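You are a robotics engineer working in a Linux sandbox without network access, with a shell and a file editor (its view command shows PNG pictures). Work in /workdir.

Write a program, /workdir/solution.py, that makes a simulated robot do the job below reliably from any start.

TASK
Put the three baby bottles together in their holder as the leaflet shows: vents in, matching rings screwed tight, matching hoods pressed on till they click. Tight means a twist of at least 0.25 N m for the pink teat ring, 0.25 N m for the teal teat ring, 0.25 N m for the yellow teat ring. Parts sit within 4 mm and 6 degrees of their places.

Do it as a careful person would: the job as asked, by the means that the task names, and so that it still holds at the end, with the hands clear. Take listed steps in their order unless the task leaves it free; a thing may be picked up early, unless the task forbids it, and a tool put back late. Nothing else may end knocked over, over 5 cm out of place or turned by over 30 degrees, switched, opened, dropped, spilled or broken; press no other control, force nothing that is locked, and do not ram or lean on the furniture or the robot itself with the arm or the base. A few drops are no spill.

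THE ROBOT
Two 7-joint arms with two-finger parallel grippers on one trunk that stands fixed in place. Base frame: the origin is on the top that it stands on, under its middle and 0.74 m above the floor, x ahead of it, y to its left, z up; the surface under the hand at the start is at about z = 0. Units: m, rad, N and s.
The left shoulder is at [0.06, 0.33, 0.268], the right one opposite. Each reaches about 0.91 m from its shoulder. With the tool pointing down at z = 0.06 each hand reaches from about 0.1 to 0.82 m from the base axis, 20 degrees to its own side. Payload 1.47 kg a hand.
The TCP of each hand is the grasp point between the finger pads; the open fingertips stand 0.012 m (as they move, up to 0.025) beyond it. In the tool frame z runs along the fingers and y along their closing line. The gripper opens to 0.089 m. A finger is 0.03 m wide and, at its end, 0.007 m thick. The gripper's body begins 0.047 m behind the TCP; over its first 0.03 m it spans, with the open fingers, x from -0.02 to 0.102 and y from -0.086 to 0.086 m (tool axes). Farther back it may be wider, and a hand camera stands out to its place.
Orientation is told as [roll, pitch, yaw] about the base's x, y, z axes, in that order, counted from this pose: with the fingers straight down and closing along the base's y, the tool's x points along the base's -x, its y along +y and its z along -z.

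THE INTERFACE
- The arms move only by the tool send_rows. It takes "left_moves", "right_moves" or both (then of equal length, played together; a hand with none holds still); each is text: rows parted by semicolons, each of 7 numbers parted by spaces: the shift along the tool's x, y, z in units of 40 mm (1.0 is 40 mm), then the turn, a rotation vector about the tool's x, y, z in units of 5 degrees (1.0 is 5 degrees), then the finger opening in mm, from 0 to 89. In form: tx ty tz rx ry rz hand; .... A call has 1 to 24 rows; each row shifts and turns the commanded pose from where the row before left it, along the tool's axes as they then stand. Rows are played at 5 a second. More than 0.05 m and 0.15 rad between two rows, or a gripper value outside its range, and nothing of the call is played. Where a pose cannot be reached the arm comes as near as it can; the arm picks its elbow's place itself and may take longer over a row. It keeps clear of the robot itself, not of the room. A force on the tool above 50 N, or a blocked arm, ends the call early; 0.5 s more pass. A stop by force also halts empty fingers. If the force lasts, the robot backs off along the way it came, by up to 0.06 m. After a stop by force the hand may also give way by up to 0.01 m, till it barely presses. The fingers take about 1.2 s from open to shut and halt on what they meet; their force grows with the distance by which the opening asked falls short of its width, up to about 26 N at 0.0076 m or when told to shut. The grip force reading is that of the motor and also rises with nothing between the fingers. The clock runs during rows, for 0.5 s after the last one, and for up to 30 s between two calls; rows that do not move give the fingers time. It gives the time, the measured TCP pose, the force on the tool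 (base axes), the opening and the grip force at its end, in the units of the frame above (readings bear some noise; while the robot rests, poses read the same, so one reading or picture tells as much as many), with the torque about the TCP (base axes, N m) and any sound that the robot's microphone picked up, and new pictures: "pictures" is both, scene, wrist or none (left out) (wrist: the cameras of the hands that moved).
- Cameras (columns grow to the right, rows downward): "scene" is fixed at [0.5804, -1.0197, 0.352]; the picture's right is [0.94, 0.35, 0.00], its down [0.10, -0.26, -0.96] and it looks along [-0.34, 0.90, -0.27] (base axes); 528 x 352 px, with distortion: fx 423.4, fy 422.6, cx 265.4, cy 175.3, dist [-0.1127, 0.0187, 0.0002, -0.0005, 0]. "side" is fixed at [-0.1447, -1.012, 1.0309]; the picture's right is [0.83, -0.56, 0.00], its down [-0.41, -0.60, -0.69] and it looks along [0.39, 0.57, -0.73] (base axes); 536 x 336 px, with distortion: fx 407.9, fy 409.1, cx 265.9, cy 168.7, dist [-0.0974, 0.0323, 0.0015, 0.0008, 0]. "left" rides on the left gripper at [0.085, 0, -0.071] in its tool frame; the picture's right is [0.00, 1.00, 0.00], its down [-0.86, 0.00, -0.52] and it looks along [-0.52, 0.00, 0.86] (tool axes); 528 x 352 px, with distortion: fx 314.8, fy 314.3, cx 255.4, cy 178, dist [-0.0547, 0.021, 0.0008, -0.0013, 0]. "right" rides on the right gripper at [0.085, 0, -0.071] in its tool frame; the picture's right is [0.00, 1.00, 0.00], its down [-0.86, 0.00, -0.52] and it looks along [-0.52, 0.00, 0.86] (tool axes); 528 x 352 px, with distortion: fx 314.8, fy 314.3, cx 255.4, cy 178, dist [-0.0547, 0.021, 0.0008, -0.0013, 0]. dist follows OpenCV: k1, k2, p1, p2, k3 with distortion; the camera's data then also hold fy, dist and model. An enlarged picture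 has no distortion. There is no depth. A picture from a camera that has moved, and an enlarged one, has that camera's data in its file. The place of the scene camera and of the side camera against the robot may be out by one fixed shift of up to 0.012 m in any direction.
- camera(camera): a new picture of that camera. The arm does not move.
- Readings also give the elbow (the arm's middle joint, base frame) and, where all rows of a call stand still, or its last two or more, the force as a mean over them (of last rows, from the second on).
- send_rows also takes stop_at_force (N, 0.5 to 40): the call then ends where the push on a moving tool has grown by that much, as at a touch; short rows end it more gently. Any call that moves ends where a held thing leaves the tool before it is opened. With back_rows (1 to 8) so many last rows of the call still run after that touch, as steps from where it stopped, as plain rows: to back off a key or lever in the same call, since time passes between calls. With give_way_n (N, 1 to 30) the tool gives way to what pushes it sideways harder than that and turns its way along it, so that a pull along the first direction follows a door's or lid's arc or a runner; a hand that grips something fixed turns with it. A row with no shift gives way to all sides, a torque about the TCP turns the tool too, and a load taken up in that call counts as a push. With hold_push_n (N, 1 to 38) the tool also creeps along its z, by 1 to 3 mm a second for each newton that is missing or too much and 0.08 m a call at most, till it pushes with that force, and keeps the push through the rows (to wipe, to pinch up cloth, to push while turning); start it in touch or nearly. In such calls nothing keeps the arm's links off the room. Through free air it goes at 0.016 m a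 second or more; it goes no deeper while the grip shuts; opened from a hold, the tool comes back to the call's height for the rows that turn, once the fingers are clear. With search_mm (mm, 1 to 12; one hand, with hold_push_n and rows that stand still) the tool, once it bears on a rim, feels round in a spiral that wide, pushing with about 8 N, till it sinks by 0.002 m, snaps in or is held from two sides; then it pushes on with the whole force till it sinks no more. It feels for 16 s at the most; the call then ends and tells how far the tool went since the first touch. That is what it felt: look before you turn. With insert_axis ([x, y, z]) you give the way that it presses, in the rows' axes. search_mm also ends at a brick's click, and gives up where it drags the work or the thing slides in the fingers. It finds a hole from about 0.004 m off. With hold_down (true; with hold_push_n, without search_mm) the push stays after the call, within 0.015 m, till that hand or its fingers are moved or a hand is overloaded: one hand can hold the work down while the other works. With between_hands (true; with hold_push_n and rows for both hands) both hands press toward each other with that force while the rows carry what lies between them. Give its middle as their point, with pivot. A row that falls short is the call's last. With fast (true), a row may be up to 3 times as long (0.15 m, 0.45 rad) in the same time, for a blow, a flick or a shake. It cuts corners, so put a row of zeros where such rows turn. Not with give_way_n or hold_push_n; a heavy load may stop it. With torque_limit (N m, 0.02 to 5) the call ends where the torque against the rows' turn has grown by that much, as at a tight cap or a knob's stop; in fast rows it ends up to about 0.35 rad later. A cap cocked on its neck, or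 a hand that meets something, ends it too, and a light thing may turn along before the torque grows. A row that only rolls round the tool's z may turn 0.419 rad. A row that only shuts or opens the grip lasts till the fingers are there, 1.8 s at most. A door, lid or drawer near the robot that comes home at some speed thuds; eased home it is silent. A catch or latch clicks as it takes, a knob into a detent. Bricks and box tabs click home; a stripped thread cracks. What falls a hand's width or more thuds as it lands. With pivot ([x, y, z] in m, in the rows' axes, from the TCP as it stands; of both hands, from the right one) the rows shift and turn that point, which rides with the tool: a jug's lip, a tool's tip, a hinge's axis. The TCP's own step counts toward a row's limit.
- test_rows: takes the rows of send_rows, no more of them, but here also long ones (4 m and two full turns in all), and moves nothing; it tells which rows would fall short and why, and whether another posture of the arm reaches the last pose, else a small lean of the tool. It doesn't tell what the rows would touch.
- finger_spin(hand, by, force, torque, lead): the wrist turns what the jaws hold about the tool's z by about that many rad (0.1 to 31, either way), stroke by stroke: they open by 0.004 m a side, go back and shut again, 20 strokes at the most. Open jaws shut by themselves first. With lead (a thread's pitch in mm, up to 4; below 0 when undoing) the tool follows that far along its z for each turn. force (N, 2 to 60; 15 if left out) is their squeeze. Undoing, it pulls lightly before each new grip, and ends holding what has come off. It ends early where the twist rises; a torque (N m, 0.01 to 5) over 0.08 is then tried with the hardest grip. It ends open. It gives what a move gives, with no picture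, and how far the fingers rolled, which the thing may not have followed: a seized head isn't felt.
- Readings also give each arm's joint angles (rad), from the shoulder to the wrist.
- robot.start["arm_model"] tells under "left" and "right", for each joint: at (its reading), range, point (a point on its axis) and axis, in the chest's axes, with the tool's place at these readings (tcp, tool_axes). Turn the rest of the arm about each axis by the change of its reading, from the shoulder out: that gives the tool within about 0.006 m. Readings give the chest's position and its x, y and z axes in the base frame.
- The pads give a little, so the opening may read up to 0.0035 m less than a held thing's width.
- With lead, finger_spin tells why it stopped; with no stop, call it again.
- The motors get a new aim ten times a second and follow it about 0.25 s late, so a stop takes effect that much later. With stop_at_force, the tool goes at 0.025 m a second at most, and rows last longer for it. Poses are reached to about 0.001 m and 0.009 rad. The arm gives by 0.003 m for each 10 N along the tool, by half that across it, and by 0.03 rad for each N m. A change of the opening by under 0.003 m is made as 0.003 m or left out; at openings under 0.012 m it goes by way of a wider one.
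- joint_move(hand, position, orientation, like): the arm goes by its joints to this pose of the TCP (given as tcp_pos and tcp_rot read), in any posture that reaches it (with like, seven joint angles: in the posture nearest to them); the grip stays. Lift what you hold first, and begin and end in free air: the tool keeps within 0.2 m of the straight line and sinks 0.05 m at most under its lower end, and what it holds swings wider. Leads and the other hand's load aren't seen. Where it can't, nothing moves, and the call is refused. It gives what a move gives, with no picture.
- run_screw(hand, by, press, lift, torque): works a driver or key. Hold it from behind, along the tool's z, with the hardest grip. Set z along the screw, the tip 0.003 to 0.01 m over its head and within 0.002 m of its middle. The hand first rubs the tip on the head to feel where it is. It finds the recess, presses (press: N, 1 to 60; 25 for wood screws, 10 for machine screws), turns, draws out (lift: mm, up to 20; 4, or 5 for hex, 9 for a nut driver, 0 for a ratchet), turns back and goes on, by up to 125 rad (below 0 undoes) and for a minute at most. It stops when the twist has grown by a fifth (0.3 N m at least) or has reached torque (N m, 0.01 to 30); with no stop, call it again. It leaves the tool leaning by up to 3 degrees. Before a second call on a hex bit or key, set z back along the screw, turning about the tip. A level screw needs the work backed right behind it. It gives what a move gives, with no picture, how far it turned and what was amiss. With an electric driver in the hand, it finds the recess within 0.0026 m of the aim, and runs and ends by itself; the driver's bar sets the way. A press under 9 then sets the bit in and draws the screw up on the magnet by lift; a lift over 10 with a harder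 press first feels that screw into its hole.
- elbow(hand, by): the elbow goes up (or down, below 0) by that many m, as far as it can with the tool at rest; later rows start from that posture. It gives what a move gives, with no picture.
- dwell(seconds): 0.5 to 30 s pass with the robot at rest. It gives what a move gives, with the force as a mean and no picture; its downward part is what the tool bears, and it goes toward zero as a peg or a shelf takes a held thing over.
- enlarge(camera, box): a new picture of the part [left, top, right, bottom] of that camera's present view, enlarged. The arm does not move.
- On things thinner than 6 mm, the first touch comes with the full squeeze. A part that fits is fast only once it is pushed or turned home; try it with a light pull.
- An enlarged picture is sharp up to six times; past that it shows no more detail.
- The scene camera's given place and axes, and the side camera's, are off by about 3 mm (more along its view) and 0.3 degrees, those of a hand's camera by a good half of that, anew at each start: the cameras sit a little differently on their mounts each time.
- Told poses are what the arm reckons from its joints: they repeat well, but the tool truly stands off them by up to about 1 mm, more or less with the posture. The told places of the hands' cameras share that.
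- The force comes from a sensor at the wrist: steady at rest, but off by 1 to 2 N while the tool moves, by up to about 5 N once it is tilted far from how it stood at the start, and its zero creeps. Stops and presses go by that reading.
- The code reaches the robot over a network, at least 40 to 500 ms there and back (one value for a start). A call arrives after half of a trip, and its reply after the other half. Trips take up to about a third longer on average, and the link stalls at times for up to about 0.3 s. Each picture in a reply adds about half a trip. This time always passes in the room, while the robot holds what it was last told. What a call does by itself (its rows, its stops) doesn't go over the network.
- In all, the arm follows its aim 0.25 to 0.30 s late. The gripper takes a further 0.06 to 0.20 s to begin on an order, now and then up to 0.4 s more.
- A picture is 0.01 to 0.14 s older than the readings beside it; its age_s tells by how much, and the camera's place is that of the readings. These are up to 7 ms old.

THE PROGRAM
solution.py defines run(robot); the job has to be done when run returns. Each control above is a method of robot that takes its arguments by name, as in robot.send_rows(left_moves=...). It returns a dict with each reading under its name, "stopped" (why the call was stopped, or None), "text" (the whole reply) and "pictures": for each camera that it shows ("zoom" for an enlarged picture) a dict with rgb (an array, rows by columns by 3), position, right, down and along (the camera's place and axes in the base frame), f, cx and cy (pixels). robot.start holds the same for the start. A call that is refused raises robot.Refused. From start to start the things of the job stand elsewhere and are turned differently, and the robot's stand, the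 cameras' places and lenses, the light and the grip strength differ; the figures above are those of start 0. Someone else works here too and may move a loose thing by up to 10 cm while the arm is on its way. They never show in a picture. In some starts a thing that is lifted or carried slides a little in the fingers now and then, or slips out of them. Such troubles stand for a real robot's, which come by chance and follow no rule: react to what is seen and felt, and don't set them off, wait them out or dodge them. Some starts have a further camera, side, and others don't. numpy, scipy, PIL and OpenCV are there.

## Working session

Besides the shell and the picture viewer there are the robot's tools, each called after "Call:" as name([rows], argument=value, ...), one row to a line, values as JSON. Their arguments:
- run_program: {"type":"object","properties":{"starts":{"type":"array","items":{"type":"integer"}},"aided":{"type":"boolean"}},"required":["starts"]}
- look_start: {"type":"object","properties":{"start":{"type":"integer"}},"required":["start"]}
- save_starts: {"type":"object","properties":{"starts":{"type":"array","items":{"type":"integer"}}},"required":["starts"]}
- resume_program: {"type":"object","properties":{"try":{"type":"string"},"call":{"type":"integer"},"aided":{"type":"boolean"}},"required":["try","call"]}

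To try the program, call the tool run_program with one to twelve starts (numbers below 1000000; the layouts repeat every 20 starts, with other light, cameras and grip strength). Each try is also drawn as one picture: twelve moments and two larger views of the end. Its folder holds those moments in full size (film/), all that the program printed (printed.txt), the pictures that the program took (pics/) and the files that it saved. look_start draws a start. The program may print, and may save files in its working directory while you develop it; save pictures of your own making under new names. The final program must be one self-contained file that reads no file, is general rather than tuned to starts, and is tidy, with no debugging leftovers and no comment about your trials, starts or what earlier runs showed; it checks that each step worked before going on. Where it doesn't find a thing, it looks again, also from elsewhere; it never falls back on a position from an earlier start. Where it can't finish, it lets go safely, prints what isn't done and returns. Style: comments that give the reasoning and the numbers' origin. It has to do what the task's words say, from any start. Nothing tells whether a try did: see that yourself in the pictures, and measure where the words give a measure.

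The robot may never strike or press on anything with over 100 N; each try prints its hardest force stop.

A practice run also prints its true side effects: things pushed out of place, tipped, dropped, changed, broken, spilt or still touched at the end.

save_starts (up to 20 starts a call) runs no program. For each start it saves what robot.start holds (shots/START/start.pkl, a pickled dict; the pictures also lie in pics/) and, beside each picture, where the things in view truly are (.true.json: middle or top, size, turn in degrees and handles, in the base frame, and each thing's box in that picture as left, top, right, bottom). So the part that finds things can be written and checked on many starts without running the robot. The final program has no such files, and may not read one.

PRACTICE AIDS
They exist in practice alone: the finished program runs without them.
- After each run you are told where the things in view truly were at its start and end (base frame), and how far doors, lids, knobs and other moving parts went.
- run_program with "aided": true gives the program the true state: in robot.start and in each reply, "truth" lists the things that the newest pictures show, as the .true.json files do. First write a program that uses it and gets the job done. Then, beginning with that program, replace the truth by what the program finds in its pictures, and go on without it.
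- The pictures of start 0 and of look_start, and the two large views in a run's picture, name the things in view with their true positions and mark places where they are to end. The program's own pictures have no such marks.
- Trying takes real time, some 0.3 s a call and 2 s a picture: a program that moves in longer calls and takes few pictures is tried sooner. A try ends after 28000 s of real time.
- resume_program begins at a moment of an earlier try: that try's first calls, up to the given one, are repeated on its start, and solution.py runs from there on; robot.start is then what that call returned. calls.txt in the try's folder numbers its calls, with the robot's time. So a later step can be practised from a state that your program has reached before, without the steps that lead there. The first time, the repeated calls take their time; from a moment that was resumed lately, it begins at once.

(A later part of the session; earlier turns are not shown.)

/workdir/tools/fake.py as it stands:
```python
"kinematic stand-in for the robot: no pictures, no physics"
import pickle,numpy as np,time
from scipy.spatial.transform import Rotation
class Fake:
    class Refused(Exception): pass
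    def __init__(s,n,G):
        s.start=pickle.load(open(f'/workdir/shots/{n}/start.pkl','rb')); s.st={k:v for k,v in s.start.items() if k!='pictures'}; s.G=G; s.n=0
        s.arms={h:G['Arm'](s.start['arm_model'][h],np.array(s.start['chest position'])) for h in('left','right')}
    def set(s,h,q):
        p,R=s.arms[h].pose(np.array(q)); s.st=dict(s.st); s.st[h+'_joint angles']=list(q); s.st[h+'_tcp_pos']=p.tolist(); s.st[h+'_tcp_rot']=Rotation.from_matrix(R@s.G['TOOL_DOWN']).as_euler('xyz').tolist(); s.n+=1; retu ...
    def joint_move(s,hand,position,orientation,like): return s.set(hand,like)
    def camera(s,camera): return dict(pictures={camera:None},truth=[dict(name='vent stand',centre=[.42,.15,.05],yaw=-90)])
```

```bash
cd /workdir; cat src/80_job.py; cat tools/x_log.py
```

```text
# ----------------------------------------------------------------------------- the job


class Replan(Trouble):
    """Things are about where they were, but not quite as the plan had them; no survey is needed."""


class Job:
    """Works through the leaflet's steps: bottles into their wells, vents, teat rings, hoods.
    Each step is chosen from the scene as it is then believed to be, so that after any trouble
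    it is enough to back out and look."""

    PATIENCE = 8  # troubles in a row at one well before it is left as it is
    TIGHT = 0.31  # N m: the 0.25 asked, 0.04 that the thread takes to run, and the sensor's noise
    PITCH = 0.004 / (2 * np.pi)  # m that a ring sinks for each rad

    def __init__(self, robot):
        self.scene = Scene()
        self.mover = Mover(robot, self.scene)
        self.eyes = Eyes(self.mover)
        self.exits = []  # for each hand that is in among the things: (hand, opening, corners of its way out)
        self.troubles = Counter()  # by well
        self.well = None  # the one being worked on
        self.doubt = True  # does the table have to be surveyed?

    # --- what to do next

    def stage(self, colour):
        """How many of the leaflet's steps are done in a well."""
        stack = self.scene.stacks[colour]
        return len(stack) - bool(stack and stack[-1].shape in (RING, HOOD) and not stack[-1].fast)

    def due(self):
        wells = [colour for colour in COLOURS if self.stage(colour) < len(SHAPES) and self.troubles[colour] < self.PATIENCE]
        return [colour for colour in wells if self.stage(colour) == min(map(self.stage, wells))]

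    def work(self):
        checked = False
        for _ in range(150):  # some 35 steps are needed
            try:
                self.withdraw()
                if self.doubt and not any(self.mover.load.values()):
                    self.eyes.survey()
                    self.doubt, checked = False, True
                if self.due():
                    checked = False
                    self.step()
                elif checked or any(self.mover.load.values()):
                    return
                else:
                    self.doubt = True  # a last look over it all
            except Trouble as trouble:
                print(f"Trouble: {trouble}.")
                self.doubt = self.doubt or not isinstance(trouble, Replan)
                self.troubles.update([self.well] if self.well else COLOURS)
                self.well = None
                if min(self.troubles[colour] for colour in COLOURS) > self.PATIENCE:
                    return

    def step(self):
        scene, wells = self.scene, self.due()
        planner = Planner(self.mover, whim=0.5 * max(max(self.troubles[colour] for colour in wells) - 1, 0))
        for hand in HANDS:
            if self.mover.load[hand]:
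                return self.deliver(planner, hand, wells)
        for self.well in wells:
            stack = scene.stacks[self.well]
            if len(stack) > self.stage(self.well):
                (self.screw if stack[-1].shape is RING else self.click)(planner, stack)
                stack[-1].fast, self.troubles[self.well] = True, 0
                return
        tasks = [(part, colour) for part in scene.loose() for colour in wells if part.seen and scene.fits(part, colour)]
        for plan, act in ((planner.direct, self.pick), (planner.detour, self.pick), (planner.pushing, self.push),
                          (planner.detour_by_tube, self.pick)):
            for part, self.well in tasks:
                ways = plan(part, scene.seat(part, self.well), scene.under(self.well))
                if ways:
                    return act(ways)
        raise Trouble(f"the {tasks[-1][0]} can't be reached" if tasks else f"a part for the {self.well} bottle is missing")

    def deliver(self, planner, hand, wells):
        """Take a held part to its seat; or to the table, if this hold won't do or keeps failing, or
        if the hand is needed for a survey."""
        scene, hold, seat, under = self.scene, self.mover.load[hand], None, ()
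        for self.well in (colour for colour in wells if scene.fits(hold.part, colour)):
            seat, under = scene.seat(hold.part, self.well), scene.under(self.well)
            ways = not self.doubt and self.troubles[self.well] % 4 != 3 and planner.carrying(hand, hold, seat, under)
            if ways:
                return self.put(ways, self.well)
        self.put(planner.laying(hand, hold, seat, under))
        self.troubles.update([self.well])

    def finish(self):
        """Lay down what is held, take the arms away, and tell what is left."""
        mover = self.mover
        for hand in 2 * HANDS:
            try:
                self.withdraw()
                if mover.load[hand]:
                    self.put(Planner(mover).laying(hand, mover.load[hand]))
                mover.park(hand)
            except Trouble as trouble:
                print(f"Trouble: {trouble}.")
        steps = ("bottle in its well", "vent in", "teat ring screwed tight", "hood clicked on")
        left = [f"{colour}: {', '.join(steps[self.stage(colour):])}" for colour in COLOURS if self.stage(colour) < len(steps)]
        print("Not done: " + "; ".join(left) + "." if left else "All three bottles are put together.")

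    # --- getting in and out

    def reach(self, ways, loaded=False):
        """Travel to the start of the first of these ways to which there is a route."""
        for way in (ways or [])[:6]:
            self.mover.use(way.hand)
            if not loaded:
                self.mover.grip(way.hand, way.opening)
            if self.mover.travel(way.hand, way.q_lifted if loaded else way.q[-1]):
                return way
        raise Trouble("there is no clear way")

    def approach(self, way, colour=None):
        """From its hover, bring an empty hand to a loose part, or to the stack in a well. It looks
        twice on the way, since things may have been moved. Gives the tool's pose there."""
        mover, hand, part, p, R = self.mover, way.hand, way.hold.part, way.p, way.R
        near, hover = way_back(p, R, way.opening) - p
        self.exits.append((hand, way.opening, [p + near, p + hover]))
        for offset in (hover, near):
            mover.slide(hand, p + offset, R)
            self.look(hand, part.middle, colour, None if colour else part)
            p, R = self.corrected(way, part)
        mover.slide(hand, p - 0.06 * R[:, 2], R)
        self.exits[-1] = hand, way.opening, way_back(p, R, way.opening)
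        mover.slide(hand, p, stop_at_force=5)
        return p, R

    def look(self, hand, point, colour=None, part=None):
        """Take a close look at a well or at a loose part, and at what stands round it."""
        view = self.eyes.close_view(hand, point)
        if part and not self.eyes.shows([view], part):
            raise Trouble(f"the {part} is not where it was")
        if colour and self.eyes.well_shows(view, colour) is False:
            raise Trouble(f"the {self.scene.under(colour)[-1]} is not in its place")
        if self.troubles[self.well] < 3:  # what has outlasted several surveys is a trick of the light
            self.eyes.check_round(view, point)

    @staticmethod
    def corrected(way, part):
        """The tool's pose for a part as it is now known, if the plan's clearances still hold there."""
        p, R = way.hold.tool_pose(part, way.R)
        if norm(p - way.p) > 0.007 or norm(turn_between(R, way.R)) > 0.1:
            raise Replan(f"the {part} is a little off")
        return p, R

    def withdraw(self):
        """Take the hands out of tight places as they came, the last one in first."""
        mover = self.mover
        self.check_loads()
        while self.exits:
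            hand, opening, corners = self.exits.pop()
            if opening and abs(mover.asked[hand] - opening) > 0.001:
                mover.grip(hand, opening)
            for corner in corners:
                for _ in range(2):  # a part that slips out stops the move
                    if corner[2] < mover.pose(hand)[0][2] - 0.002 or not mover.rows(hand, corner):
                        break
        self.check_loads()

    def check_loads(self):
        """The fingers shut further once a part has slipped out."""
        for hand, hold in self.mover.load.items():
            if hold and self.mover.opening(hand) < 0.6 * hold.width:
                hold.part.base, self.mover.load[hand] = self.mover.pose(hand)[0], None
                raise Trouble(f"the {hold.part} has slipped out")

    # --- taking and putting

    def close_on(self, hand, hold):
        self.mover.grip(hand, 0)
        if abs(self.mover.opening(hand) - hold.width + 0.001) > 0.004:  # the pads give up to 3.5 mm
            raise Trouble(f"the fingers have missed the {hold.part}")

    def pick(self, ways):
        way = self.reach(ways)
        p = self.approach(way)[0]
        self.close_on(way.hand, way.hold)
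        self.mover.load[way.hand], way.hold.part.seen = way.hold, False
        self.exits[-1] = way.hand, None, [p + step for step in way.lift[1:]]
        self.withdraw()

    def push(self, ways):
        way = self.reach(ways)
        p, part = self.approach(way)[0], way.hold.part
        self.mover.rows(way.hand, p + way.lift[1], stop_at_force=4)
        shift = (self.mover.pose(way.hand)[0] - p) * [1, 1, 0]
        self.exits[-1] = way.hand, None, [p + shift + step - way.lift[1] for step in way.lift[2:]]
        part.base = part.base + shift - 0.01 * unit(shift)
        self.doubt = True  # it may have rolled
        self.troubles.update([self.well])

    def put(self, ways, colour=None):
        """Set the held part into a well, or on the table. It may have slid in the fingers, so it is
        measured with its place in one picture from above, and again just before they meet."""
        scene, mover = self.scene, self.mover
        way = self.reach(ways, loaded=True)
        hand, hold, part, p, R = way.hand, way.hold, way.hold.part, way.p, way.R
        hanging = colour and part.shape is VENT
        self.exits.append((hand, None, [p + step for step in way.lift[1:]]))
        above = UP * (0.012 + (part.shape.entry if colour else 0.01))
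        for offset in (way.lift[-1], above):
            mover.slide(hand, p + offset, R)
            self.check_loads()
            self.look(hand, way.part.middle, colour)
            seat = scene.seat(part, colour) if colour else way.part
            goal = Planner.over_rim(hold, seat) if hanging else seat
            p, R = self.corrected(way, goal)
        mover.slide(hand, p + above, R)
        free = mover.force(hand)[2]
        mover.rows(hand, p - UP * (0 if hanging else 0.004), stop_at_force=3)
        if hanging:
            self.look(hand, seat.middle, colour)  # a tube that has met the rim swings aside
        elif colour:
            self.work_in(hand, free, p[2], ring=part.shape is RING)
        self.check_loads()
        now = hold.carried(*mover.pose(hand))
        if now.base[2] > goal.base[2] + 0.004 or norm(now.base - goal.base) > 0.012:
            raise Replan(f"the {part} does not go down")
        mover.press(hand, 0.5, free, deepest=np.inf)
        self.exits[-1] = hand, way.opening, way_back(*mover.pose(hand), way.opening)
        mover.load[hand] = None
        part.put(seat)
        if colour:
            scene.stacks[colour].append(part)
        self.withdraw()
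        self.look(hand, seat.middle, colour, None if colour else part)
        if colour:
            self.troubles[colour] = 0

    def work_in(self, hand, free, height, ring):
        """A part that is a millimetre or two off catches on the rim. A light push slides it in, well
        short of the 20 N at which it would slide in the fingers; failing that, it feels round."""
        mover = self.mover
        if ring or mover.pose(hand)[0][2] > height + 0.002:
            mover.press(hand, 11, free, deepest=height - 0.004)
        if mover.pose(hand)[0][2] > height + 0.0035:
            mover.rows(hand, hold_push_n=10, search_mm=4, insert_axis=(-UP @ mover.aim[hand][1]).tolist())

    # --- fastening

    def screw(self, planner, stack):
        """One hand holds the bottle while the other turns the ring, stroke by stroke."""
        mover, ring = self.mover, stack[-1]
        way, stroke, steady = self.take_places(planner.screwing(stack))
        self.approach(steady, ring.colour)
        self.close_on(steady.hand, steady.hold)
        hand, (p, R) = way.hand, self.approach(way, ring.colour)
        turned, start = 0.0, ring.base[2]
        while turned < 8 * np.pi:  # the thread has 1.4 turns, and up to one more may pass before it takes
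            free, zero = mover.force(hand)[2], self.twist(hand, ring)
            self.close_on(hand, way.hold)
            mover.press(hand, 5, free, deepest=p[2] - 0.008)
            angle = self.turn_ring(hand, ring, stroke, zero)
            twist, turned = self.twist(hand, ring) - zero, turned + angle
            ring.base[2] = max(start - self.PITCH * turned, RING_HOME)
            if twist >= self.TIGHT:
                ring.base[2] = RING_HOME
                return self.withdraw()
            mover.grip(hand, way.opening)
            self.swing(hand, ring, -angle, sink=False)
            p = way.hold.tool_pose(ring, R)[0]
            mover.slide(hand, p, R)
        raise Trouble(f"the {ring} does not tighten")

    def take_places(self, plans):
        """The turning hand goes to its hover first: the other arm's shoulder would be in its way."""
        mover = self.mover
        for _, way, stroke, steady in plans[:8]:
            mover.use(way.hand)
            mover.grip(way.hand, way.opening)
            mover.grip(steady.hand, steady.opening)
            if mover.travel(way.hand, way.q[-1]) and mover.travel(steady.hand, steady.q[-1]):
                return way, stroke, steady
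        raise Trouble("there is no room to screw the ring on")

    def twist(self, hand, ring):
        """The torque on the tool about a ring's axis, against screwing it on."""
        lever = self.mover.pose(hand)[0] - ring.base
        return self.mover.state[hand + "_torque"][2] + np.cross(lever, self.mover.force(hand))[2]

    def swing(self, hand, ring, angle, sink=True, **options):
        """Swing the tool clockwise about a ring, sinking with the thread. Gives how far it went."""
        mover = self.mover
        before, angles = mover.pose(hand)[1], np.linspace(0, angle, int(abs(angle) / (0.1 if sink else 0.14)) + 2)[1:]
        p, R = arc(*mover.aim[hand], ring.base, angles)
        mover.trace(hand, list(zip(p - UP * sink * self.PITCH * angles[:, None], R)), **options)
        return -(before @ turn_between(before, mover.pose(hand)[1]))[2]

    def turn_ring(self, hand, ring, stroke, zero):
        """One stroke. The twist grows by 0.08 N m for each 0.1 rad once the ring is down, and a stop
        takes that long, so the last of it is done in small steps."""
        turned = 0.0
        while turned < stroke - 0.04 and self.twist(hand, ring) - zero < self.TIGHT:
            if self.twist(hand, ring) - zero < 0.1:
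                angle = self.swing(hand, ring, stroke - turned, torque_limit=0.08)
            else:
                angle = self.swing(hand, ring, 0.04)
            if angle < 0.01:
                break
            turned += angle
        return turned

    def click(self, planner, stack):
        """Press a hood down with the shut fingertips, a few newtons at a time, till it is heard."""
        mover, hood = self.mover, stack[-1]
        way = self.reach(planner.pressing(stack))
        hand, p = way.hand, self.approach(way, hood.colour)[0]
        free, mover.heard = mover.force(hand)[2], ""
        if not mover.rows(hand, p - 0.012 * UP, stop_at_force=3):
            raise Trouble(f"the {hood} is not to be felt")
        for newtons in range(12, 39, 4):  # push fits take up to 30 N
            mover.press(hand, newtons, free, deepest=p[2] - 0.012)
            if "snap" in mover.heard or "click" in mover.heard:
                return self.withdraw()
        raise Trouble(f"the {hood} does not click")


RING_HOME = 0.1135  # the height of a tight ring's foot


def run(robot):
    job = Job(robot)
    job.work()
    job.finish()


# ---- development logging (not part of the final program)
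import time as _time, pickle as _pk, traceback as _tb, builtins as _bi
np.set_printoptions(precision=4,suppress=True,linewidth=220)
_L=open('log.txt','w'); _J={}; _N=Counter(); _T=[]
def _log(*a):
    m=_J.get('job'); _bi.print('%6.1f %5.0f #%d'%(m.mover.state['t'] if m else 0,_time.process_time(),_N['calls']),*a,file=_L,flush=True)
def print(*a):
    _log('PRINT',*a); _T.append(' '.join(map(str,a)))
    if str(a[0]).startswith('Trouble'):
        _N['tr']+=1; _log('   at',[f.name for f in _tb.extract_tb(__import__('sys').exc_info()[2])][1:])
        if _N['tr']<12 and _J.get('last'): _pk.dump(_J['last'],open('tr%02d.pkl'%_N['tr'],'wb'))
def _snap(sc): return dict(parts=[(p.base.copy(),p.axis.copy(),p.seen,p.resting,p.fast) for p in sc.parts],fix=[x and (x.base.copy(),x.yaw) for x in(sc.holder,sc.stand,sc.leaflet)],order=sc.holder and sc.holder.order,stacks={c:[sc.parts.index(p) for p in s] for c,s in sc.stacks.items()})
_NAME={'bottle':'%s bottle','vent':'vent tube%.0s','teat ring':'%s teat ring','hood':'%s bottle hood'}
def _err(part,truth):
    T=[t for t in truth or() if t['name']==(_NAME[part.shape.name]%part.colour if isinstance(part,Part) else 'bottle holder')]
    if not T: return '?'
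    if not isinstance(part,Part): return '%s dyaw %.1f'%(((part.base-T[0]['centre'])*1e3).round(1)[:2],(np.degrees(part.yaw)-T[0]['yaw']+90)%180-90)
    t=min(T,key=lambda t:norm(part.middle-t['centre'])); return '%s tilt %.0f/%.0f'%(((part.middle-t['centre'])*1e3).round(1),np.degrees(part.tilt),t['tilt'])
class _R:
    def __init__(s,r): s.r=r; s.start=r.start; s.Refused=r.Refused
    def __getattr__(s,n):
        def f(**a):
            _N['calls']+=1; q0=n=='joint_move' and _J['job'].mover.joints(a['hand'])
            if _J['job'].mover.state['t']>TMAX or _N['tr']>TRMAX: raise RuntimeError('dev limit')
            try: d=getattr(s.r,n)(**a)
            except s.Refused as e: _log('  REFUSED',n,str(e)[:150],a.get('hand'),np.round(q0,2),np.round(a.get('like',0),2),'other',_J['job'].mover.joints(other(a.get('hand'))).round(2)); raise
            if n=='camera': _J['pic']=d; _N['pics']+=1
            elif n=='send_rows':
                h='left' if 'left_moves' in a else 'right'
                _log('    rows',h[0],a[h+'_moves'].count(';')+1,{k:v for k,v in a.items() if 'moves' not in k and k!='insert_axis'} or '',d[h+'_tcp_pos'],'F',d[h+'_wrist_force'],'Tz',d[h+'_torque'][2],'op',d[h+'_opening'],(d['stopped'] or '')[:140],d.get('heard') or '')
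            elif n=='joint_move':
                e=np.abs(np.array(d[a['hand']+'_joint angles'])-a['like']).max()
                if e>.3 or d['stopped'] or d.get('heard'): _log('    JM',a['hand'],'off %.2f'%e,d['stopped'],d.get('heard'),q0.round(2),np.round(a['like'],2),np.round(d[a['hand']+'_joint angles'],2),'other',_J['job'].mover.joints(other(a['hand'])).round(2))
            return d
        return f
def _wrap(cls,name,show):
    f=getattr(cls,name)
    def g(self,*a,**k):
        _log(name,show(self,*a,**k)); return f(self,*a,**k)
    setattr(cls,name,g)
def _w(w): return w and '%s %s lean %.0f cost %.1f at %s'%(w.hand,w.hold.part,np.degrees(w.hold.lean),w.cost,w.p)
for _n in('pick','push','put'): _wrap(Job,_n,lambda s,w,c=None:'%s %s'%(_w(w and w[0]),c or ''))
for _n in('screw','click'): _wrap(Job,_n,lambda s,p,st:st[-1])
_wrap(Job,'approach',lambda s,w,c=None:_w(w))
_survey=Eyes.survey
def _sv(self):
    _log('survey'); _J['views']=[]; pre=_snap(self.scene)
    try: _survey(self)
    finally:
        V,_J['views']=_J['views'],None; _N['sv']+=1; truth=[t for v in V for t in v['reply'].get('truth') or()]
        if 1<_N['sv']<5 or any(not p.seen for p in self.scene.parts) and _N['sv']<7: _pk.dump(dict(views=V,pre=pre,post=_snap(self.scene)),open('sv%02d.pkl'%_N['sv'],'wb'))
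        _log('  surveyed',len(V),'unseen',[str(p) for p in self.scene.parts if not p.seen],{c:len(s) for c,s in self.scene.stacks.items()},self.scene.holder and self.scene.holder.order)
        if truth: _log('  err',_err(self.scene.holder,truth),[_err(p,truth) for p in self.scene.parts if p.seen])
Eyes.survey=_sv
_ml=Eyes.measure_load
def _m(v,h,p,R):
    b=_ml(v,h,p,R); _J['sup']=edge_support([v],b); return b
Eyes.measure_load=staticmethod(_m)
_view=Eyes.view
def _vw(self,hand,depth=2.0):
    h=self.mover.load[hand]; before=h and (h.base.copy(),h.axis.copy()); sn=_snap(self.scene)
    v=_view(self,hand,depth); _J['view']=v
    rec=dict(hand=hand,depth=depth,reply=_J['pic'],state={k:x for k,x in self.mover.state.items() if k!='pictures'},mounts={k:m.copy() for k,m in self.mounts.items()},scene=sn,load=h and (self.scene.parts.index(h.part),h.lean,h.z,h.width,*before))
    if _J.get('views') is not None: _J['views'].append(rec)
    else:
        _J['last']=rec
        if KEEP: _N['kept']+=1; _pk.dump(rec,open('v%03d.pkl'%_N['kept'],'wb'))
    if h: _log('   load',h.part,'moved',((h.at(h.z)-before[0]-h.z*before[1])*1e3).round(1),'%.1f deg'%np.degrees(angle_between(h.axis,before[1])),'sup %.2f'%_J['sup'],'err',_err(h.carried(*self.mover.pose(hand)),_J['pic'].get('truth')))
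    return v
Eyes.view=_vw
_look=Job.look
def _lk(self,hand,point,colour=None,part=None):
    t=part or (self.scene.stacks[colour][-1] if colour and self.scene.stacks[colour] else self.scene.holder if colour else None); b=t and t.middle.copy()
    try: _look(self,hand,point,colour,part)
    finally:
        v=_J['view']
        if t: _log('   look',_N['kept'],t,'moved',((t.middle-b)*1e3).round(1),'ev %.2f/%.2f'%evidence([v],t),'edge %d/%d'%edge_counts([v],t,self.scene.things()),'err',_err(t,_J['pic'].get('truth')))
Job.look=_lk
KEEP=False; TMAX=1500; TRMAX=12
def run(robot):
    if 'arm_model' not in robot.start: robot.start['arm_model']=MODEL0
    job=_J['job']=Job(_R(robot))
    try: job.work(); job.finish()
    except Exception: _log(_tb.format_exc()); _T.append(_tb.format_exc()[-100:])
    _bi.print('t=%.0f cpu=%.0f calls=%d pics=%d'%(job.mover.state['t'],_time.process_time(),_N['calls'],_N['pics']),' | '.join(x.replace('Trouble: ','')[:110] for x in _T)[-900:])
```

```bash
cd /workdir; grep -v "    rows" runs/024_start3/log.txt | cut -c1-190 | grep -v "   load\|   look"
```

```text
   0.0     0 #0 survey
  58.6     9 #27   surveyed 12 unseen [] {'pink': 0, 'teal': 0, 'yellow': 0} ['pink', 'teal', 'yellow']
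  58.6     9 #27   err [0.3 0.4] dyaw -0.5 ['[-0.  -0.2 -0.1] tilt 0/0', '[0.2 0.4 0.1] tilt 0/0', '[0.3 0.7 0. ] tilt 0/0', '[ 0.5 -0.4 -0.3] tilt 80/79', '[ 0.3 -0.2 -0.2] tilt 80/79', '[-
  58.6     9 #27 pick left pink bottle lean 0 cost 0.1 at [ 0.456  -0.1072  0.0851] 
  71.6     9 #32 approach left pink bottle lean 0 cost 0.1 at [ 0.456  -0.1072  0.0851]
  82.9     9 #40 put left pink bottle lean 0 cost 0.0 at [ 0.3161 -0.2076  0.0931] pink
  94.4    10 #51 pick left teal bottle lean 0 cost 0.1 at [0.3632 0.3594 0.0852] 
  98.3    10 #53 approach left teal bottle lean 0 cost 0.1 at [0.3632 0.3594 0.0852]
 108.7    11 #61 put left teal bottle lean 0 cost 0.1 at [ 0.316  -0.1231  0.0931] teal
 121.3    11 #72 pick left yellow bottle lean 0 cost 0.0 at [ 0.2033 -0.0463  0.0851] 
 124.3    11 #74 approach left yellow bottle lean 0 cost 0.0 at [ 0.2033 -0.0463  0.0851]
 134.6    12 #82 put left yellow bottle lean 0 cost 0.0 at [ 0.3152 -0.0364  0.0931] yellow
 147.5    13 #93 pick left blue vent lean -72 cost 0.6 at [0.3026 0.1508 0.0353] 
 153.2    13 #95 approach left blue vent lean -72 cost 0.6 at [0.3026 0.1508 0.0353]
 163.7    13 #103 put left blue vent lean -72 cost 1.8 at [ 0.328  -0.2007  0.1508] pink
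 181.0    14 #115 pick left blue vent lean -60 cost 0.7 at [0.2615 0.2704 0.0345] 
 193.4    14 #121 approach left blue vent lean -60 cost 0.7 at [0.2615 0.2704 0.0345]
 203.9    14 #129 put left blue vent lean -60 cost 1.3 at [ 0.3279 -0.1188  0.1537] teal
 205.4    14 #131   REFUSED joint_move it found no way there; nothing moved left [-0.5  -0.82  0.06  2.87 -2.44 -0.61  1.5 ] [ 0.07 -0.13  0.04  2.09 -0.8   0.65  1.21] other [-1.31 -0.35 -0
 205.4    14 #132   REFUSED joint_move it found no way there; nothing moved left [-0.5  -0.82  0.06  2.87 -2.44 -0.61  1.5 ] [-0.21 -0.47  0.05  2.48 -1.62  0.02  1.36] other [-1.31 -0.35 -0
 205.4    15 #133   REFUSED joint_move it found no way there; nothing moved left [-0.5  -0.82  0.06  2.87 -2.44 -0.61  1.5 ] [-0.21 -0.47  0.05  2.48 -1.62  0.02  1.36] other [-1.31 -0.35 -0
 230.0    21 #152 pick right blue vent lean -110 cost 0.8 at [ 0.4435 -0.0041  0.0345] 
 249.6    21 #157 approach right blue vent lean -110 cost 0.8 at [ 0.4435 -0.0041  0.0345]
 260.5    22 #165 put right blue vent lean -110 cost 0.5 at [0.257  0.125  0.0346] 
 278.1    24 #177 pick right blue vent lean -87 cost 0.1 at [0.3123 0.1214 0.0343] 
 285.8    24 #180 approach right blue vent lean -87 cost 0.1 at [0.3123 0.1214 0.0343]
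 297.0    24 #188 put right blue vent lean -87 cost 2.6 at [ 0.3024 -0.0286  0.1462] yellow
 313.7    25 #201 pick left pink teat ring lean 0 cost 0.3 at [ 0.1503 -0.1551  0.0247] 
 328.9    26 #207 approach left pink teat ring lean 0 cost 0.3 at [ 0.1503 -0.1551  0.0247]
 340.3    26 #215 put left pink teat ring lean 0 cost 0.0 at [ 0.3159 -0.2077  0.1431] pink
 361.8    26 #236 screw pink teat ring
 371.6    28 #240 approach right pink bottle lean -60 cost 1.6 at [ 0.3223 -0.2136  0.071 ]
 381.4    28 #247 approach left pink teat ring lean 0 cost 0.3 at [ 0.3162 -0.2075  0.1431]
 524.7    30 #340 pick right teal teat ring lean 0 cost 0.1 at [ 0.3586 -0.3609  0.0246] 
 535.9    30 #345 approach right teal teat ring lean 0 cost 0.1 at [ 0.3586 -0.3609  0.0246]
 546.4    30 #353 put right teal teat ring lean 0 cost 0.1 at [ 0.3174 -0.1225  0.1431] teal
 567.1    30 #371 screw teal teat ring
 582.8    34 #378 approach left teal bottle lean -60 cost 1.9 at [ 0.3074 -0.122   0.071 ]
 591.9    34 #385 approach right teal teat ring lean 0 cost 0.3 at [ 0.3161 -0.1219  0.1431]
 828.0    38 #566 pick right yellow teat ring lean -30 cost 0.4 at [ 0.196  -0.3134  0.0291] 
 840.7    38 #571 approach right yellow teat ring lean -30 cost 0.4 at [ 0.196  -0.3134  0.0291]
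 851.8    38 #579 put right yellow teat ring lean -30 cost 0.4 at [ 0.3155 -0.0355  0.1476] yellow
 870.4    39 #596 screw yellow teat ring
 897.5    44 #606 approach right yellow bottle lean -60 cost 1.5 at [ 0.3072 -0.0305  0.071 ]
 906.5    44 #613 approach left yellow teat ring lean 0 cost 0.5 at [ 0.3148 -0.0348  0.1431]
1035.0    45 #691 pick left pink hood lean 0 cost 0.1 at [ 0.4487 -0.2516  0.0259] 
1049.8    46 #697 approach left pink hood lean 0 cost 0.1 at [ 0.4487 -0.2516  0.0259]
1058.3    46 #704 PRINT Trouble: the fingers have missed the pink hood.
1058.3    46 #704    at ['step', 'g', 'pick', 'close_on']
1062.6    46 #707 survey
1101.1    47 #726   surveyed 7 unseen [] {'pink': 3, 'teal': 3, 'yellow': 3} ['pink', 'teal', 'yellow']
1101.1    47 #726   err [0.6 2. ] dyaw -0.4 ['[-0.9 -0.6  0. ] tilt 0/0', '[2.2 2.5 0. ] tilt 0/0', '[ 0.2 -0.3  0. ] tilt 0/0', '[-0.9 -0.6  0.5] tilt 0/0', '[1.2 1.5 0.5] tilt 0/0', '[0.2 
1101.1    47 #726 Traceback (most recent call last):
  File "solution.py", line 2069, in run
    try: job.work(); job.finish()
         ~~~~~~~~^^
  File "solution.py", line 1696, in work
    self.eyes.survey()
    ~~~~~~~~~~~~~~~~^^
  File "solution.py", line 2034, in _sv
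    try: _survey(self)
         ~~~~~~~^^^^^^
  File "solution.py", line 1251, in survey
    views += self.look_from(hand, [np.array(place) * [1, side, 1]], [along])
             ~~~~~~~~~~~~~~^^^^^^^^^^^^^^^^^^^^^^^^^^^^^^^^^^^^^^^^^^^^^^^^^
  File "solution.py", line 1223, in look_from
    return [self.view(hand)] if any(mover.travel(hand, q[i]) for i in [i for i in np.argsort(cost) if clear[i]][:3]) else []
            ~~~~~~~~~^^^^^^
  File "solution.py", line 2048, in _vw
    v=_view(self,hand,depth); _J['view']=v
  File "solution.py", line 1176, in view
    view = View(mover.robot.camera(camera=hand)["pictures"][hand], p, R, self.mounts[hand])
                ~~~~~~~~~~~~~~~~~~^^^^^^^^^^^^^
  File "solution.py", line 2010, in f
    if _J['job'].mover.state['t']>TMAX or _N['tr']>TRMAX: raise RuntimeError('dev limit')
                                                          ^^^^^^^^^^^^^^^^^^^^^^^^^^^^^^^
RuntimeError: dev limit
```

```bash
cd /workdir; cat tools/rv.py; ls runs/024_start3 | head -20; ls runs/024_start3 | wc -l; du -sh runs; df -h . | tail -1
```

```text
"rebuild a logged view: rv.load(file) -> eyes, view"
import sys,pickle; sys.path.insert(0,'/workdir/tools'); sys.path.insert(0,'/workdir')
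import numpy as np, cv2, solution as S
from solution import *
from fake import Fake
np.set_printoptions(precision=4,suppress=True,linewidth=200)
def set_scene(sc,sn):
    for p,(b,a,s,r,f) in zip(sc.parts,sn['parts']): p.base,p.axis,p.seen,p.resting,p.fast=b.copy(),a.copy(),s,r,f
    sc.holder,sc.stand,sc.leaflet=[x and K(*x) for x,K in zip(sn['fix'],(Holder,Stand,Leaflet))]
    if sc.holder: sc.holder.order=sn['order']
    sc.stacks={c:[sc.parts[i] for i in s] for c,s in sn['stacks'].items()}
def start_of(f): return int(f.split('_start')[1].split('/')[0])
def make(f,rec):
    sc=Scene(); fk=Fake(start_of(f)%20,vars(S)); m=Mover(fk,sc); e=Eyes(m); set_scene(sc,rec['scene'])
    for h in HANDS: e.mounts[h][:]=rec['mounts'][h]
    return e
def view(e,rec):
    m=e.mover; m.state=rec['state']; m.robot.camera=lambda camera:rec['reply']; m.load={h:None for h in HANDS}
    if rec['load']:
        i,lean,z,w,b,a=rec['load']; h=Hold(e.scene.parts[i],lean,z,0,0,w); h.base,h.axis=b.copy(),a.copy(); m.load[rec['hand']]=h
    return e.view(rec['hand'],rec['depth'])
def load(f):
    rec=pickle.load(open(f,'rb')); e=make(f,rec); return e,view(e,rec),rec
PAL=np.array([(0,0,0),(60,110,60),(200,200,200),(0,0,0),(0,0,0),(0,0,0),(255,100,160),(0,200,180),(255,210,0),(80,150,255)],np.uint8)
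def draw(e,v,things=None,K=1,labels=True):
    im=cv2.resize(np.clip(v.image,0,255).astype(np.uint8),None,fx=K,fy=K,interpolation=cv2.INTER_CUBIC)
    held=[h.carried(*e.mover.pose(k)) for k,h in e.mover.load.items() if h]
    for t in (things or e.scene.things())+held:
        P,px,_,_=v.outline(t)
        hid=hidden(P,v.position,[o for o in e.scene.things() if o is not t]) if len(P) else []
        for (x,y),h in zip(px,hid): cv2.circle(im,(int((x+.5)*K),int((y+.5)*K)),0 if K==1 else 1,(90,90,255) if h else (255,0,0),-1)
    return np.hstack([im,cv2.resize(PAL[v.labels],None,fx=K,fy=K,interpolation=cv2.INTER_NEAREST)]) if labels else im
def save(ims,n,f='/workdir/out/rv.png'):
    while len(ims)%n: ims.append(ims[0]*0)
    cv2.imwrite(f,np.vstack([np.hstack(ims[i:i+n]) for i in range(0,len(ims),n)])[...,::-1])
if __name__=='__main__':
    d=sys.argv[1]; save([draw(*load(f'{d}/{n}.pkl')[:2]) for n in sys.argv[2:]],2)
calls.txt
film
film.png
log.txt
pics
printed.txt
solution.py
sv02.pkl
tr01.pkl
v001.pkl
v002.pkl
v003.pkl
v004.pkl
v005.pkl
v006.pkl
v007.pkl
v008.pkl
v009.pkl
v010.pkl
v011.pkl
76
1.6G	runs
/dev/vda        252G  3.3G   78G   4% /
```

```bash
cd /workdir; awk '$1>=381 && $1<=430' runs/024_start3/log.txt | cut -c1-170; echo ...;  awk '$1>=495 && $1<=526' runs/024_start3/log.txt | cut -c1-170; echo ...; awk '$1>=1049 && $1<=1063' runs/024_start3/log.txt | cut -c1-170
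```

```text
 381.4    28 #247 approach left pink teat ring lean 0 cost 0.3 at [ 0.3162 -0.2075  0.1431]
 381.4    28 #248     rows l 1  [0.3162, -0.2071, 0.238] F [-0.1, 0.4, -0.1] Tz 0.01 op 0.0692  
 382.2    28 #249    look 46 pink teat ring moved [ 0.2 -1.3  0. ] ev 0.84/0.88 edge 145/162 err [ 0.  -0.3 -1.3] tilt 0/0
 382.2    28 #250     rows l 2  [0.3161, -0.2084, 0.208] F [0.0, 0.2, 0.5] Tz 0.02 op 0.0692  
 383.5    29 #251    look 47 pink teat ring moved [ 0.  -0.4  0. ] ev 0.89/0.92 edge 170/189 err [ 0.1 -0.6 -1.3] tilt 0/0
 383.5    29 #252     rows l 1  [0.316, -0.2092, 0.2033] F [-0.1, 0.2, -0.2] Tz 0.02 op 0.0692  
 384.7    29 #253     rows l 3 {'stop_at_force': 5} [0.3157, -0.2087, 0.1429] F [-0.1, 0.4, 0.3] Tz 0.02 op 0.0692  
 387.8    29 #254     rows l 1  [0.3157, -0.2083, 0.1431] F [-0.3, 0.8, 0.5] Tz 0.01 op 0.0568  
 389.8    29 #255     rows l 1  [0.3157, -0.2084, 0.1431] F [-0.4, 1.2, 2.4] Tz 0.02 op 0.0568  
 390.6    29 #256     rows l 1  [0.3157, -0.2084, 0.143] F [-0.6, 1.6, 4.3] Tz 0.01 op 0.0568  
 391.5    29 #257     rows l 21 {'torque_limit': 0.08} [0.3162, -0.2083, 0.1418] F [-0.1, 4.7, 6.3] Tz 0.06 op 0.0568  
 398.4    29 #258     rows l 1  [0.3162, -0.2077, 0.1418] F [0.1, 0.3, -0.1] Tz 0.01 op 0.0688  
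 400.5    29 #259     rows l 15  [0.3162, -0.2089, 0.1385] F [0.2, 0.4, 0.2] Tz 0.01 op 0.0688  
 404.1    29 #260     rows l 1  [0.3159, -0.2088, 0.1415] F [0.1, 0.3, 0.0] Tz 0.02 op 0.0688  
 405.0    29 #261     rows l 1  [0.3159, -0.2083, 0.1411] F [-0.1, 1.0, 0.6] Tz 0.01 op 0.0568  
 407.0    29 #262     rows l 1  [0.3159, -0.2084, 0.141] F [-0.5, 1.5, 2.5] Tz 0.01 op 0.0568  
 407.8    29 #263     rows l 1  [0.3159, -0.2084, 0.141] F [-0.5, 1.8, 4.1] Tz 0.01 op 0.0568  
 408.7    29 #264     rows l 21 {'torque_limit': 0.08} [0.3165, -0.2084, 0.14] F [0.0, 3.5, 5.7] Tz 0.06 op 0.0568  
 416.0    29 #265     rows l 1  [0.3163, -0.2079, 0.1399] F [0.1, 0.4, 0.1] Tz 0.02 op 0.0688  
 417.9    29 #266     rows l 15  [0.3158, -0.209, 0.137] F [0.1, 0.5, 0.1] Tz 0.01 op 0.0688  
 421.5    29 #267     rows l 1  [0.3161, -0.2086, 0.139] F [0.2, 0.5, 0.2] Tz 0.01 op 0.0688  
 422.4    29 #268     rows l 1  [0.316, -0.2088, 0.1406] F [0.1, 0.6, 0.0] Tz 0.01 op 0.0688  
 423.2    29 #269     rows l 1  [0.316, -0.2084, 0.1406] F [0.3, 0.7, 0.5] Tz 0.01 op 0.0568  
 425.2    29 #270     rows l 1  [0.316, -0.2085, 0.1406] F [-0.2, 1.8, 3.7] Tz 0.01 op 0.0568  
 426.1    29 #271     rows l 21 {'torque_limit': 0.08} [0.3165, -0.2082, 0.1395] F [0.0, 2.5, 5.1] Tz 0.05 op 0.0568  
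...
 495.7    29 #316     rows l 1  [0.3163, -0.2084, 0.1384] F [0.1, 1.2, 1.3] Tz 0.02 op 0.0564  
 497.7    29 #317     rows l 1  [0.3163, -0.2084, 0.1384] F [0.2, 1.8, 1.0] Tz -0.04 op 0.0564  
 498.9    29 #318     rows l 1  [0.3163, -0.2086, 0.1383] F [-0.9, 2.9, 6.5] Tz 0.08 op 0.0564  
 499.8    29 #319     rows l 21 {'torque_limit': 0.08} [0.3162, -0.2085, 0.1382] F [0.0, -0.1, 1.3] Tz -0.13 op 0.0564 stopped in row 2 (left hand): the torque grew by th
 500.7    29 #320     rows l 1  [0.3163, -0.2086, 0.1381] F [0.0, 0.6, 0.4] Tz 0.01 op 0.0688  
 501.7    29 #321     rows l 1  [0.3163, -0.2087, 0.1382] F [0.1, 0.7, 0.0] Tz 0.01 op 0.0688  
 502.6    29 #322     rows l 1  [0.3163, -0.2087, 0.1382] F [0.3, 0.4, 0.2] Tz 0.01 op 0.0688  
 503.4    29 #323     rows l 1  [0.3164, -0.2088, 0.1383] F [0.6, -0.4, 0.5] Tz -0.04 op 0.0564  
 505.4    29 #324     rows l 1  [0.3163, -0.2089, 0.1383] F [-0.7, 1.4, 2.8] Tz 0.14 op 0.0564  
 506.3    29 #325     rows l 1  [0.3163, -0.209, 0.1382] F [-0.4, 2.1, 3.4] Tz 0.03 op 0.0564  
 507.2    29 #326     rows l 1  [0.3164, -0.2091, 0.1382] F [-0.6, 1.8, 5.3] Tz 0.0 op 0.0564  
 508.0    29 #327     rows l 21 {'torque_limit': 0.08} [0.3165, -0.2089, 0.1382] F [-0.4, 1.3, 1.4] Tz 0.14 op 0.0564 stopped in row 1 (left hand): the torque grew by the
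 508.9    29 #328     rows l 1  [0.3165, -0.2089, 0.1381] F [0.0, 0.6, 0.2] Tz 0.01 op 0.0684  
 510.1    29 #329     rows l 1  [0.3165, -0.2089, 0.1381] F [0.1, 0.5, 0.1] Tz 0.01 op 0.0684  
 511.0    29 #330     rows l 1  [0.3165, -0.2089, 0.1381] F [0.0, 0.4, 0.1] Tz 0.0 op 0.0684  
 511.8    29 #331     rows l 1  [0.3165, -0.2088, 0.1382] F [0.5, 0.4, 0.4] Tz -0.08 op 0.0564  
 513.8    29 #332     rows l 1  [0.3165, -0.2089, 0.1382] F [-0.7, 1.7, 2.0] Tz 0.07 op 0.0564  
 514.8    29 #333     rows l 1  [0.3165, -0.209, 0.1381] F [-0.7, 1.6, 5.2] Tz 0.12 op 0.0564  
 515.6    29 #334     rows l 1  [0.3165, -0.2088, 0.138] F [0.3, 0.9, 3.8] Tz 0.51 op 0.0564  
 516.5    29 #335     rows l 1  [0.3165, -0.2087, 0.1379] F [0.0, 0.4, 0.3] Tz 0.01 op 0.0684  
 518.2    29 #336     rows l 3  [0.316, -0.2088, 0.2081] F [0.2, 0.7, 0.2] Tz 0.01 op 0.0684  
 519.4    29 #337     rows l 2  [0.316, -0.2088, 0.2378] F [-0.3, 0.6, -0.1] Tz 0.01 op 0.0684  
 520.5    29 #338     rows r 1  [0.3233, -0.2136, 0.0721] F [-0.7, -1.2, -1.9] Tz -0.17 op 0.0684  
 521.8    29 #339     rows r 3  [0.3615, -0.2558, 0.1045] F [-0.6, -0.9, -1.9] Tz -0.14 op 0.0684  
 523.0    29 #340     rows r 5  [0.398, -0.2966, 0.2002] F [-0.7, -1.1, -1.8] Tz -0.16 op 0.0684  
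 524.7    30 #340 pick right teal teat ring lean 0 cost 0.1 at [ 0.3586 -0.3609  0.0246] 
...
1049.8    46 #697 approach left pink hood lean 0 cost 0.1 at [ 0.4487 -0.2516  0.0259]
1049.8    46 #698     rows l 1  [0.4485, -0.2517, 0.1567] F [0.4, 0.7, -0.2] Tz 0.03 op 0.0768  
1050.6    46 #699    look 66 pink hood moved [-0.4 -0.5  0.1] ev 0.97/0.98 edge 92/92 err [-0.7 -0.1 -0. ] tilt 0/0
1050.6    46 #700     rows l 3  [0.449, -0.2524, 0.0918] F [0.8, 0.4, 0.2] Tz 0.03 op 0.0768  
1052.1    46 #701    look 67 pink hood moved [ 0.7 -0.2  0.2] ev 0.98/0.98 edge 128/128 err [ 0.  -0.3  0.2] tilt 0/0
1052.1    46 #702     rows l 1  [0.4491, -0.2522, 0.0867] F [0.7, 1.0, 0.0] Tz 0.03 op 0.0768  
1053.2    46 #703     rows l 3 {'stop_at_force': 5} [0.4491, -0.252, 0.0267] F [0.9, 1.0, 0.2] Tz 0.02 op 0.0768  
1056.2    46 #704     rows l 1  [0.4491, -0.2519, 0.0268] F [0.6, 0.7, 0.5] Tz 0.02 op 0.0512  
1058.3    46 #704 PRINT Trouble: the fingers have missed the pink hood.
1058.3    46 #704    at ['step', 'g', 'pick', 'close_on']
1058.3    46 #705     rows l 1  [0.4491, -0.2519, 0.0268] F [0.6, 0.7, 0.2] Tz 0.02 op 0.0776  
1059.8    46 #706     rows l 3  [0.449, -0.2525, 0.0933] F [0.5, 0.6, 0.7] Tz 0.02 op 0.0776  
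1061.2    46 #707     rows l 3  [0.449, -0.2521, 0.1567] F [0.4, 0.6, 0.0] Tz 0.01 op 0.0776  
1062.6    46 #707 survey
```

```bash
cd /workdir; awk '$1>=430 && $1<=496' runs/024_start3/log.txt | cut -c1-200 | sed 's/stopped in row/stop/; s/the torque grew by th.*/TQ/' ; ls runs/021_start0; grep -i -n "op\b\|opening\|hood" runs/021_start0/printed.txt | head -20
```

```text
 434.1    29 #272     rows l 1  [0.3165, -0.2077, 0.1395] F [0.2, 0.6, 0.3] Tz 0.01 op 0.0688  
 436.2    29 #273     rows l 15  [0.3163, -0.2086, 0.1365] F [0.2, 0.7, 0.4] Tz 0.01 op 0.0688  
 439.9    29 #274     rows l 1  [0.3164, -0.2088, 0.1391] F [0.1, 0.6, 0.2] Tz 0.01 op 0.0688  
 440.8    29 #275     rows l 1  [0.3164, -0.2085, 0.1392] F [-0.3, 1.4, 0.3] Tz 0.05 op 0.0568  
 442.8    29 #276     rows l 1  [0.3164, -0.2087, 0.1391] F [-0.4, 2.2, 3.4] Tz 0.06 op 0.0568  
 443.6    29 #277     rows l 1  [0.3164, -0.2087, 0.1391] F [-0.2, 1.8, 3.7] Tz 0.06 op 0.0568  
 444.5    29 #278     rows l 1  [0.3165, -0.2089, 0.1391] F [-1.2, 3.7, 6.4] Tz 0.05 op 0.0568  
 445.4    29 #279     rows l 21 {'torque_limit': 0.08} [0.3166, -0.2087, 0.1375] F [0.5, 3.1, 6.0] Tz 0.04 op 0.0568  
 450.2    29 #280     rows l 1  [0.3164, -0.208, 0.1374] F [0.2, 0.5, 0.2] Tz 0.02 op 0.0688  
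 452.3    29 #281     rows l 15  [0.3161, -0.2089, 0.1341] F [-0.4, 0.8, 0.3] Tz -0.01 op 0.0688  
 456.0    29 #282     rows l 1  [0.3163, -0.2089, 0.1362] F [-0.1, 0.5, 0.2] Tz 0.0 op 0.0688  
 456.8    29 #283     rows l 1  [0.316, -0.2083, 0.1378] F [0.2, 0.7, 0.0] Tz 0.01 op 0.0688  
 457.7    29 #284     rows l 1  [0.316, -0.2082, 0.1379] F [-0.1, 1.3, 1.4] Tz -0.02 op 0.0568  
 459.4    29 #285     rows l 1  [0.316, -0.2083, 0.1379] F [-0.2, 1.6, 1.8] Tz 0.05 op 0.0568  
 460.3    29 #286     rows l 1  [0.3161, -0.2084, 0.1379] F [-0.5, 1.6, 4.3] Tz -0.01 op 0.0568  
 461.1    29 #287     rows l 21 {'torque_limit': 0.08} [0.3165, -0.2077, 0.1368] F [0.4, -0.1, 0.4] Tz -0.1 op 0.0568 stop 18 (left hand): TQ
 465.2    29 #288     rows l 5 {'torque_limit': 0.08} [0.3165, -0.2076, 0.1367] F [0.6, -0.2, 0.6] Tz -0.18 op 0.0568 stop 2 (left hand): TQ
 466.2    29 #289     rows l 5 {'torque_limit': 0.08} [0.3169, -0.2075, 0.1369] F [-0.5, 1.4, 0.7] Tz -0.17 op 0.0568 stop 2 (left hand): TQ
 467.2    29 #290     rows l 5 {'torque_limit': 0.08} [0.3167, -0.2075, 0.1369] F [-0.2, 0.2, 0.5] Tz -0.37 op 0.0568 stop 2 (left hand): TQ
 468.1    29 #291     rows l 5 {'torque_limit': 0.08} [0.3171, -0.2072, 0.1369] F [0.4, 0.3, 0.4] Tz -0.26 op 0.0568 stop 2 (left hand): TQ
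 469.1    29 #292     rows l 4 {'torque_limit': 0.08} [0.3174, -0.207, 0.1369] F [-0.1, 0.6, 0.7] Tz -0.33 op 0.0568 stop 2 (left hand): TQ
 470.1    29 #293     rows l 4 {'torque_limit': 0.08} [0.3175, -0.2068, 0.137] F [0.2, 0.3, 0.0] Tz -0.3 op 0.0568 stop 2 (left hand): TQ
 471.1    29 #294     rows l 4 {'torque_limit': 0.08} [0.3176, -0.2067, 0.137] F [-0.3, 1.0, 0.6] Tz -0.25 op 0.0568 stop 2 (left hand): TQ
 472.1    29 #295     rows l 4 {'torque_limit': 0.08} [0.3176, -0.2066, 0.137] F [0.8, -0.4, 0.2] Tz -0.24 op 0.0568 stop 2 (left hand): TQ
 473.1    29 #296     rows l 3 {'torque_limit': 0.08} [0.3175, -0.2065, 0.137] F [-0.1, 0.3, 0.3] Tz -0.2 op 0.0564 stop 2 (left hand): TQ
 474.1    29 #297     rows l 3 {'torque_limit': 0.08} [0.3175, -0.2065, 0.137] F [-0.3, 0.5, 0.8] Tz -0.15 op 0.0564 stop 2 (left hand): TQ
 475.0    29 #298     rows l 3 {'torque_limit': 0.08} [0.3176, -0.2063, 0.1371] F [-0.7, 1.2, 1.3] Tz -0.17 op 0.056 stop 2 (left hand): TQ
 476.0    29 #299     rows l 3 {'torque_limit': 0.08} [0.3177, -0.2063, 0.1371] F [-0.7, 0.1, 0.3] Tz -0.17 op 0.056 stop 2 (left hand): TQ
 476.9    29 #300     rows l 3 {'torque_limit': 0.08} [0.3179, -0.2062, 0.1371] F [-0.7, 0.6, 0.4] Tz -0.22 op 0.056 stop 2 (left hand): TQ
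 477.9    29 #301     rows l 3 {'torque_limit': 0.08} [0.318, -0.2062, 0.1371] F [-0.5, 0.7, 0.1] Tz -0.24 op 0.056 stop 2 (left hand): TQ
 478.9    29 #302     rows l 2 {'torque_limit': 0.08} [0.3181, -0.2062, 0.1371] F [-0.4, 0.9, 0.5] Tz -0.4 op 0.056 stop 2 (left hand): TQ
 479.9    29 #303     rows l 2 {'torque_limit': 0.08} [0.3182, -0.2062, 0.1371] F [0.4, 0.2, 0.9] Tz -0.15 op 0.056 stop 2 (left hand): TQ
 480.9    29 #304     rows l 2 {'torque_limit': 0.08} [0.3183, -0.2061, 0.1371] F [0.5, -0.3, 0.1] Tz 0.07 op 0.056 stop 2 (left hand): TQ
 481.9    29 #305     rows l 2 {'torque_limit': 0.08} [0.3183, -0.2061, 0.1371] F [0.2, 0.7, 1.3] Tz 0.02 op 0.056 stop 2 (left hand): TQ
 482.8    29 #306     rows l 1  [0.3183, -0.2061, 0.1371] F [0.1, 0.5, 0.1] Tz 0.02 op 0.0692  
 483.8    29 #307     rows l 14  [0.3117, -0.2071, 0.1376] F [0.0, 0.7, 0.3] Tz 0.01 op 0.0692  
 487.3    29 #308     rows l 1  [0.3149, -0.2078, 0.138] F [0.3, 0.5, 0.5] Tz 0.02 op 0.0692  
 488.2    29 #309     rows l 1  [0.3149, -0.208, 0.1384] F [-0.3, 1.3, 1.1] Tz 0.15 op 0.0564  
 490.1    29 #310     rows l 1  [0.315, -0.2081, 0.1383] F [-0.2, 1.3, 2.3] Tz 0.14 op 0.0564  
 491.1    29 #311     rows l 1  [0.315, -0.2083, 0.1382] F [-0.7, 1.3, 5.0] Tz 0.1 op 0.0564  
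 491.9    29 #312     rows l 21 {'torque_limit': 0.08} [0.315, -0.2081, 0.1382] F [0.4, 0.1, 1.0] Tz -0.09 op 0.0564 stop 2 (left hand): TQ
 492.8    29 #313     rows l 1  [0.315, -0.2081, 0.1381] F [0.1, 0.7, 0.3] Tz 0.02 op 0.0684  
 494.0    29 #314     rows l 1  [0.315, -0.2082, 0.1382] F [0.3, 0.6, -0.1] Tz 0.02 op 0.0684  
 494.9    29 #315     rows l 1  [0.3164, -0.2089, 0.1383] F [0.2, 0.7, 0.2] Tz 0.02 op 0.0684  
 495.7    29 #316     rows l 1  [0.3163, -0.2084, 0.1384] F [0.1, 1.2, 1.3] Tz 0.02 op 0.0564  
calls.txt
film
film.png
pics
printed.txt
solution.py
1:held 206.9 [0.1703, -0.4081, 0.0269] F [-0.1, -1.9, 10.8] op 0.0525  []
2:[('teal bottle hood', [0.167, -0.406, 0.242], 1, [0.216, 0.268])]
3:[('teal bottle hood', [0.312, -0.166, 0.233], 0, [0.208, 0.259])]
4:touch 215.6 [0.3131, -0.1658, 0.1569] F [0.3, -0.2, 1.2] op 0.0573 stopped in row 3 (right hand): the force on the tool changed by as much as was asked; the commanded  [('stopped in row 3 (right hand)', "the force on the tool changed by as much as was asked; the commanded pose now lies on the row's line, as far along as the tool got")]
5:[('teal bottle hood', [0.312, -0.166, 0.156], 0, [0.13, 0.181])]
6:0 216.4 [0.3133, -0.1657, 0.1568] F [-0.8, -0.9, 5.7] op 0.0573  []
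7:1 217.2 [0.3142, -0.1653, 0.1566] F [-1.6, -1.2, 9.5] op 0.0573  []
8:2 218.0 [0.3143, -0.1652, 0.1565] F [-1.0, -1.0, 11.6] op 0.0573  []
9:3 218.8 [0.3145, -0.1646, 0.1565] F [-2.0, -1.6, 17.1] op 0.0573  []
10:4 219.6 [0.3147, -0.1649, 0.1563] F [-2.5, -0.9, 19.8] op 0.0573  []
11:5 220.4 [0.3147, -0.1649, 0.1553] F [-3.4, -2.5, 24.5] op 0.0573  [('heard', 'snap')]
12:6 221.2 [0.3149, -0.165, 0.1553] F [-4.2, -1.8, 26.2] op 0.0573  []
13:7 221.9 [0.3154, -0.1642, 0.1539] F [-3.7, -2.8, 27.1] op 0.0573  []
14:8 222.7 [0.3153, -0.1646, 0.1532] F [-3.6, -2.1, 28.9] op 0.0573  []
15:9 223.5 [0.3159, -0.1646, 0.151] F [-2.9, -1.8, 28.4] op 0.0573  []
16:[('teal bottle hood', [0.314, -0.165, 0.154], 0, [0.129, 0.18])]
17:[('teal bottle hood', [0.313, -0.166, 0.155], 0, [0.129, 0.18])]
18:touch 233.1 [0.3147, -0.1654, 0.2055] F [-0.1, -0.6, 0.5] op 0.0122 stopped in row 2 (right hand): the force on the tool changed by as much as was asked; the commanded  [('stopped in row 2 (right hand)', "the force on the tool changed by as much as was asked; the commanded pose now lies on the row's line, as far along as the tool got")]
19:0 233.9 [0.315, -0.1653, 0.2054] F [-0.1, -0.5, 2.4] op 0.0122  []
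20:1 234.7 [0.3157, -0.1649, 0.2054] F [-1.2, -0.7, 6.8] op 0.0122  []
```

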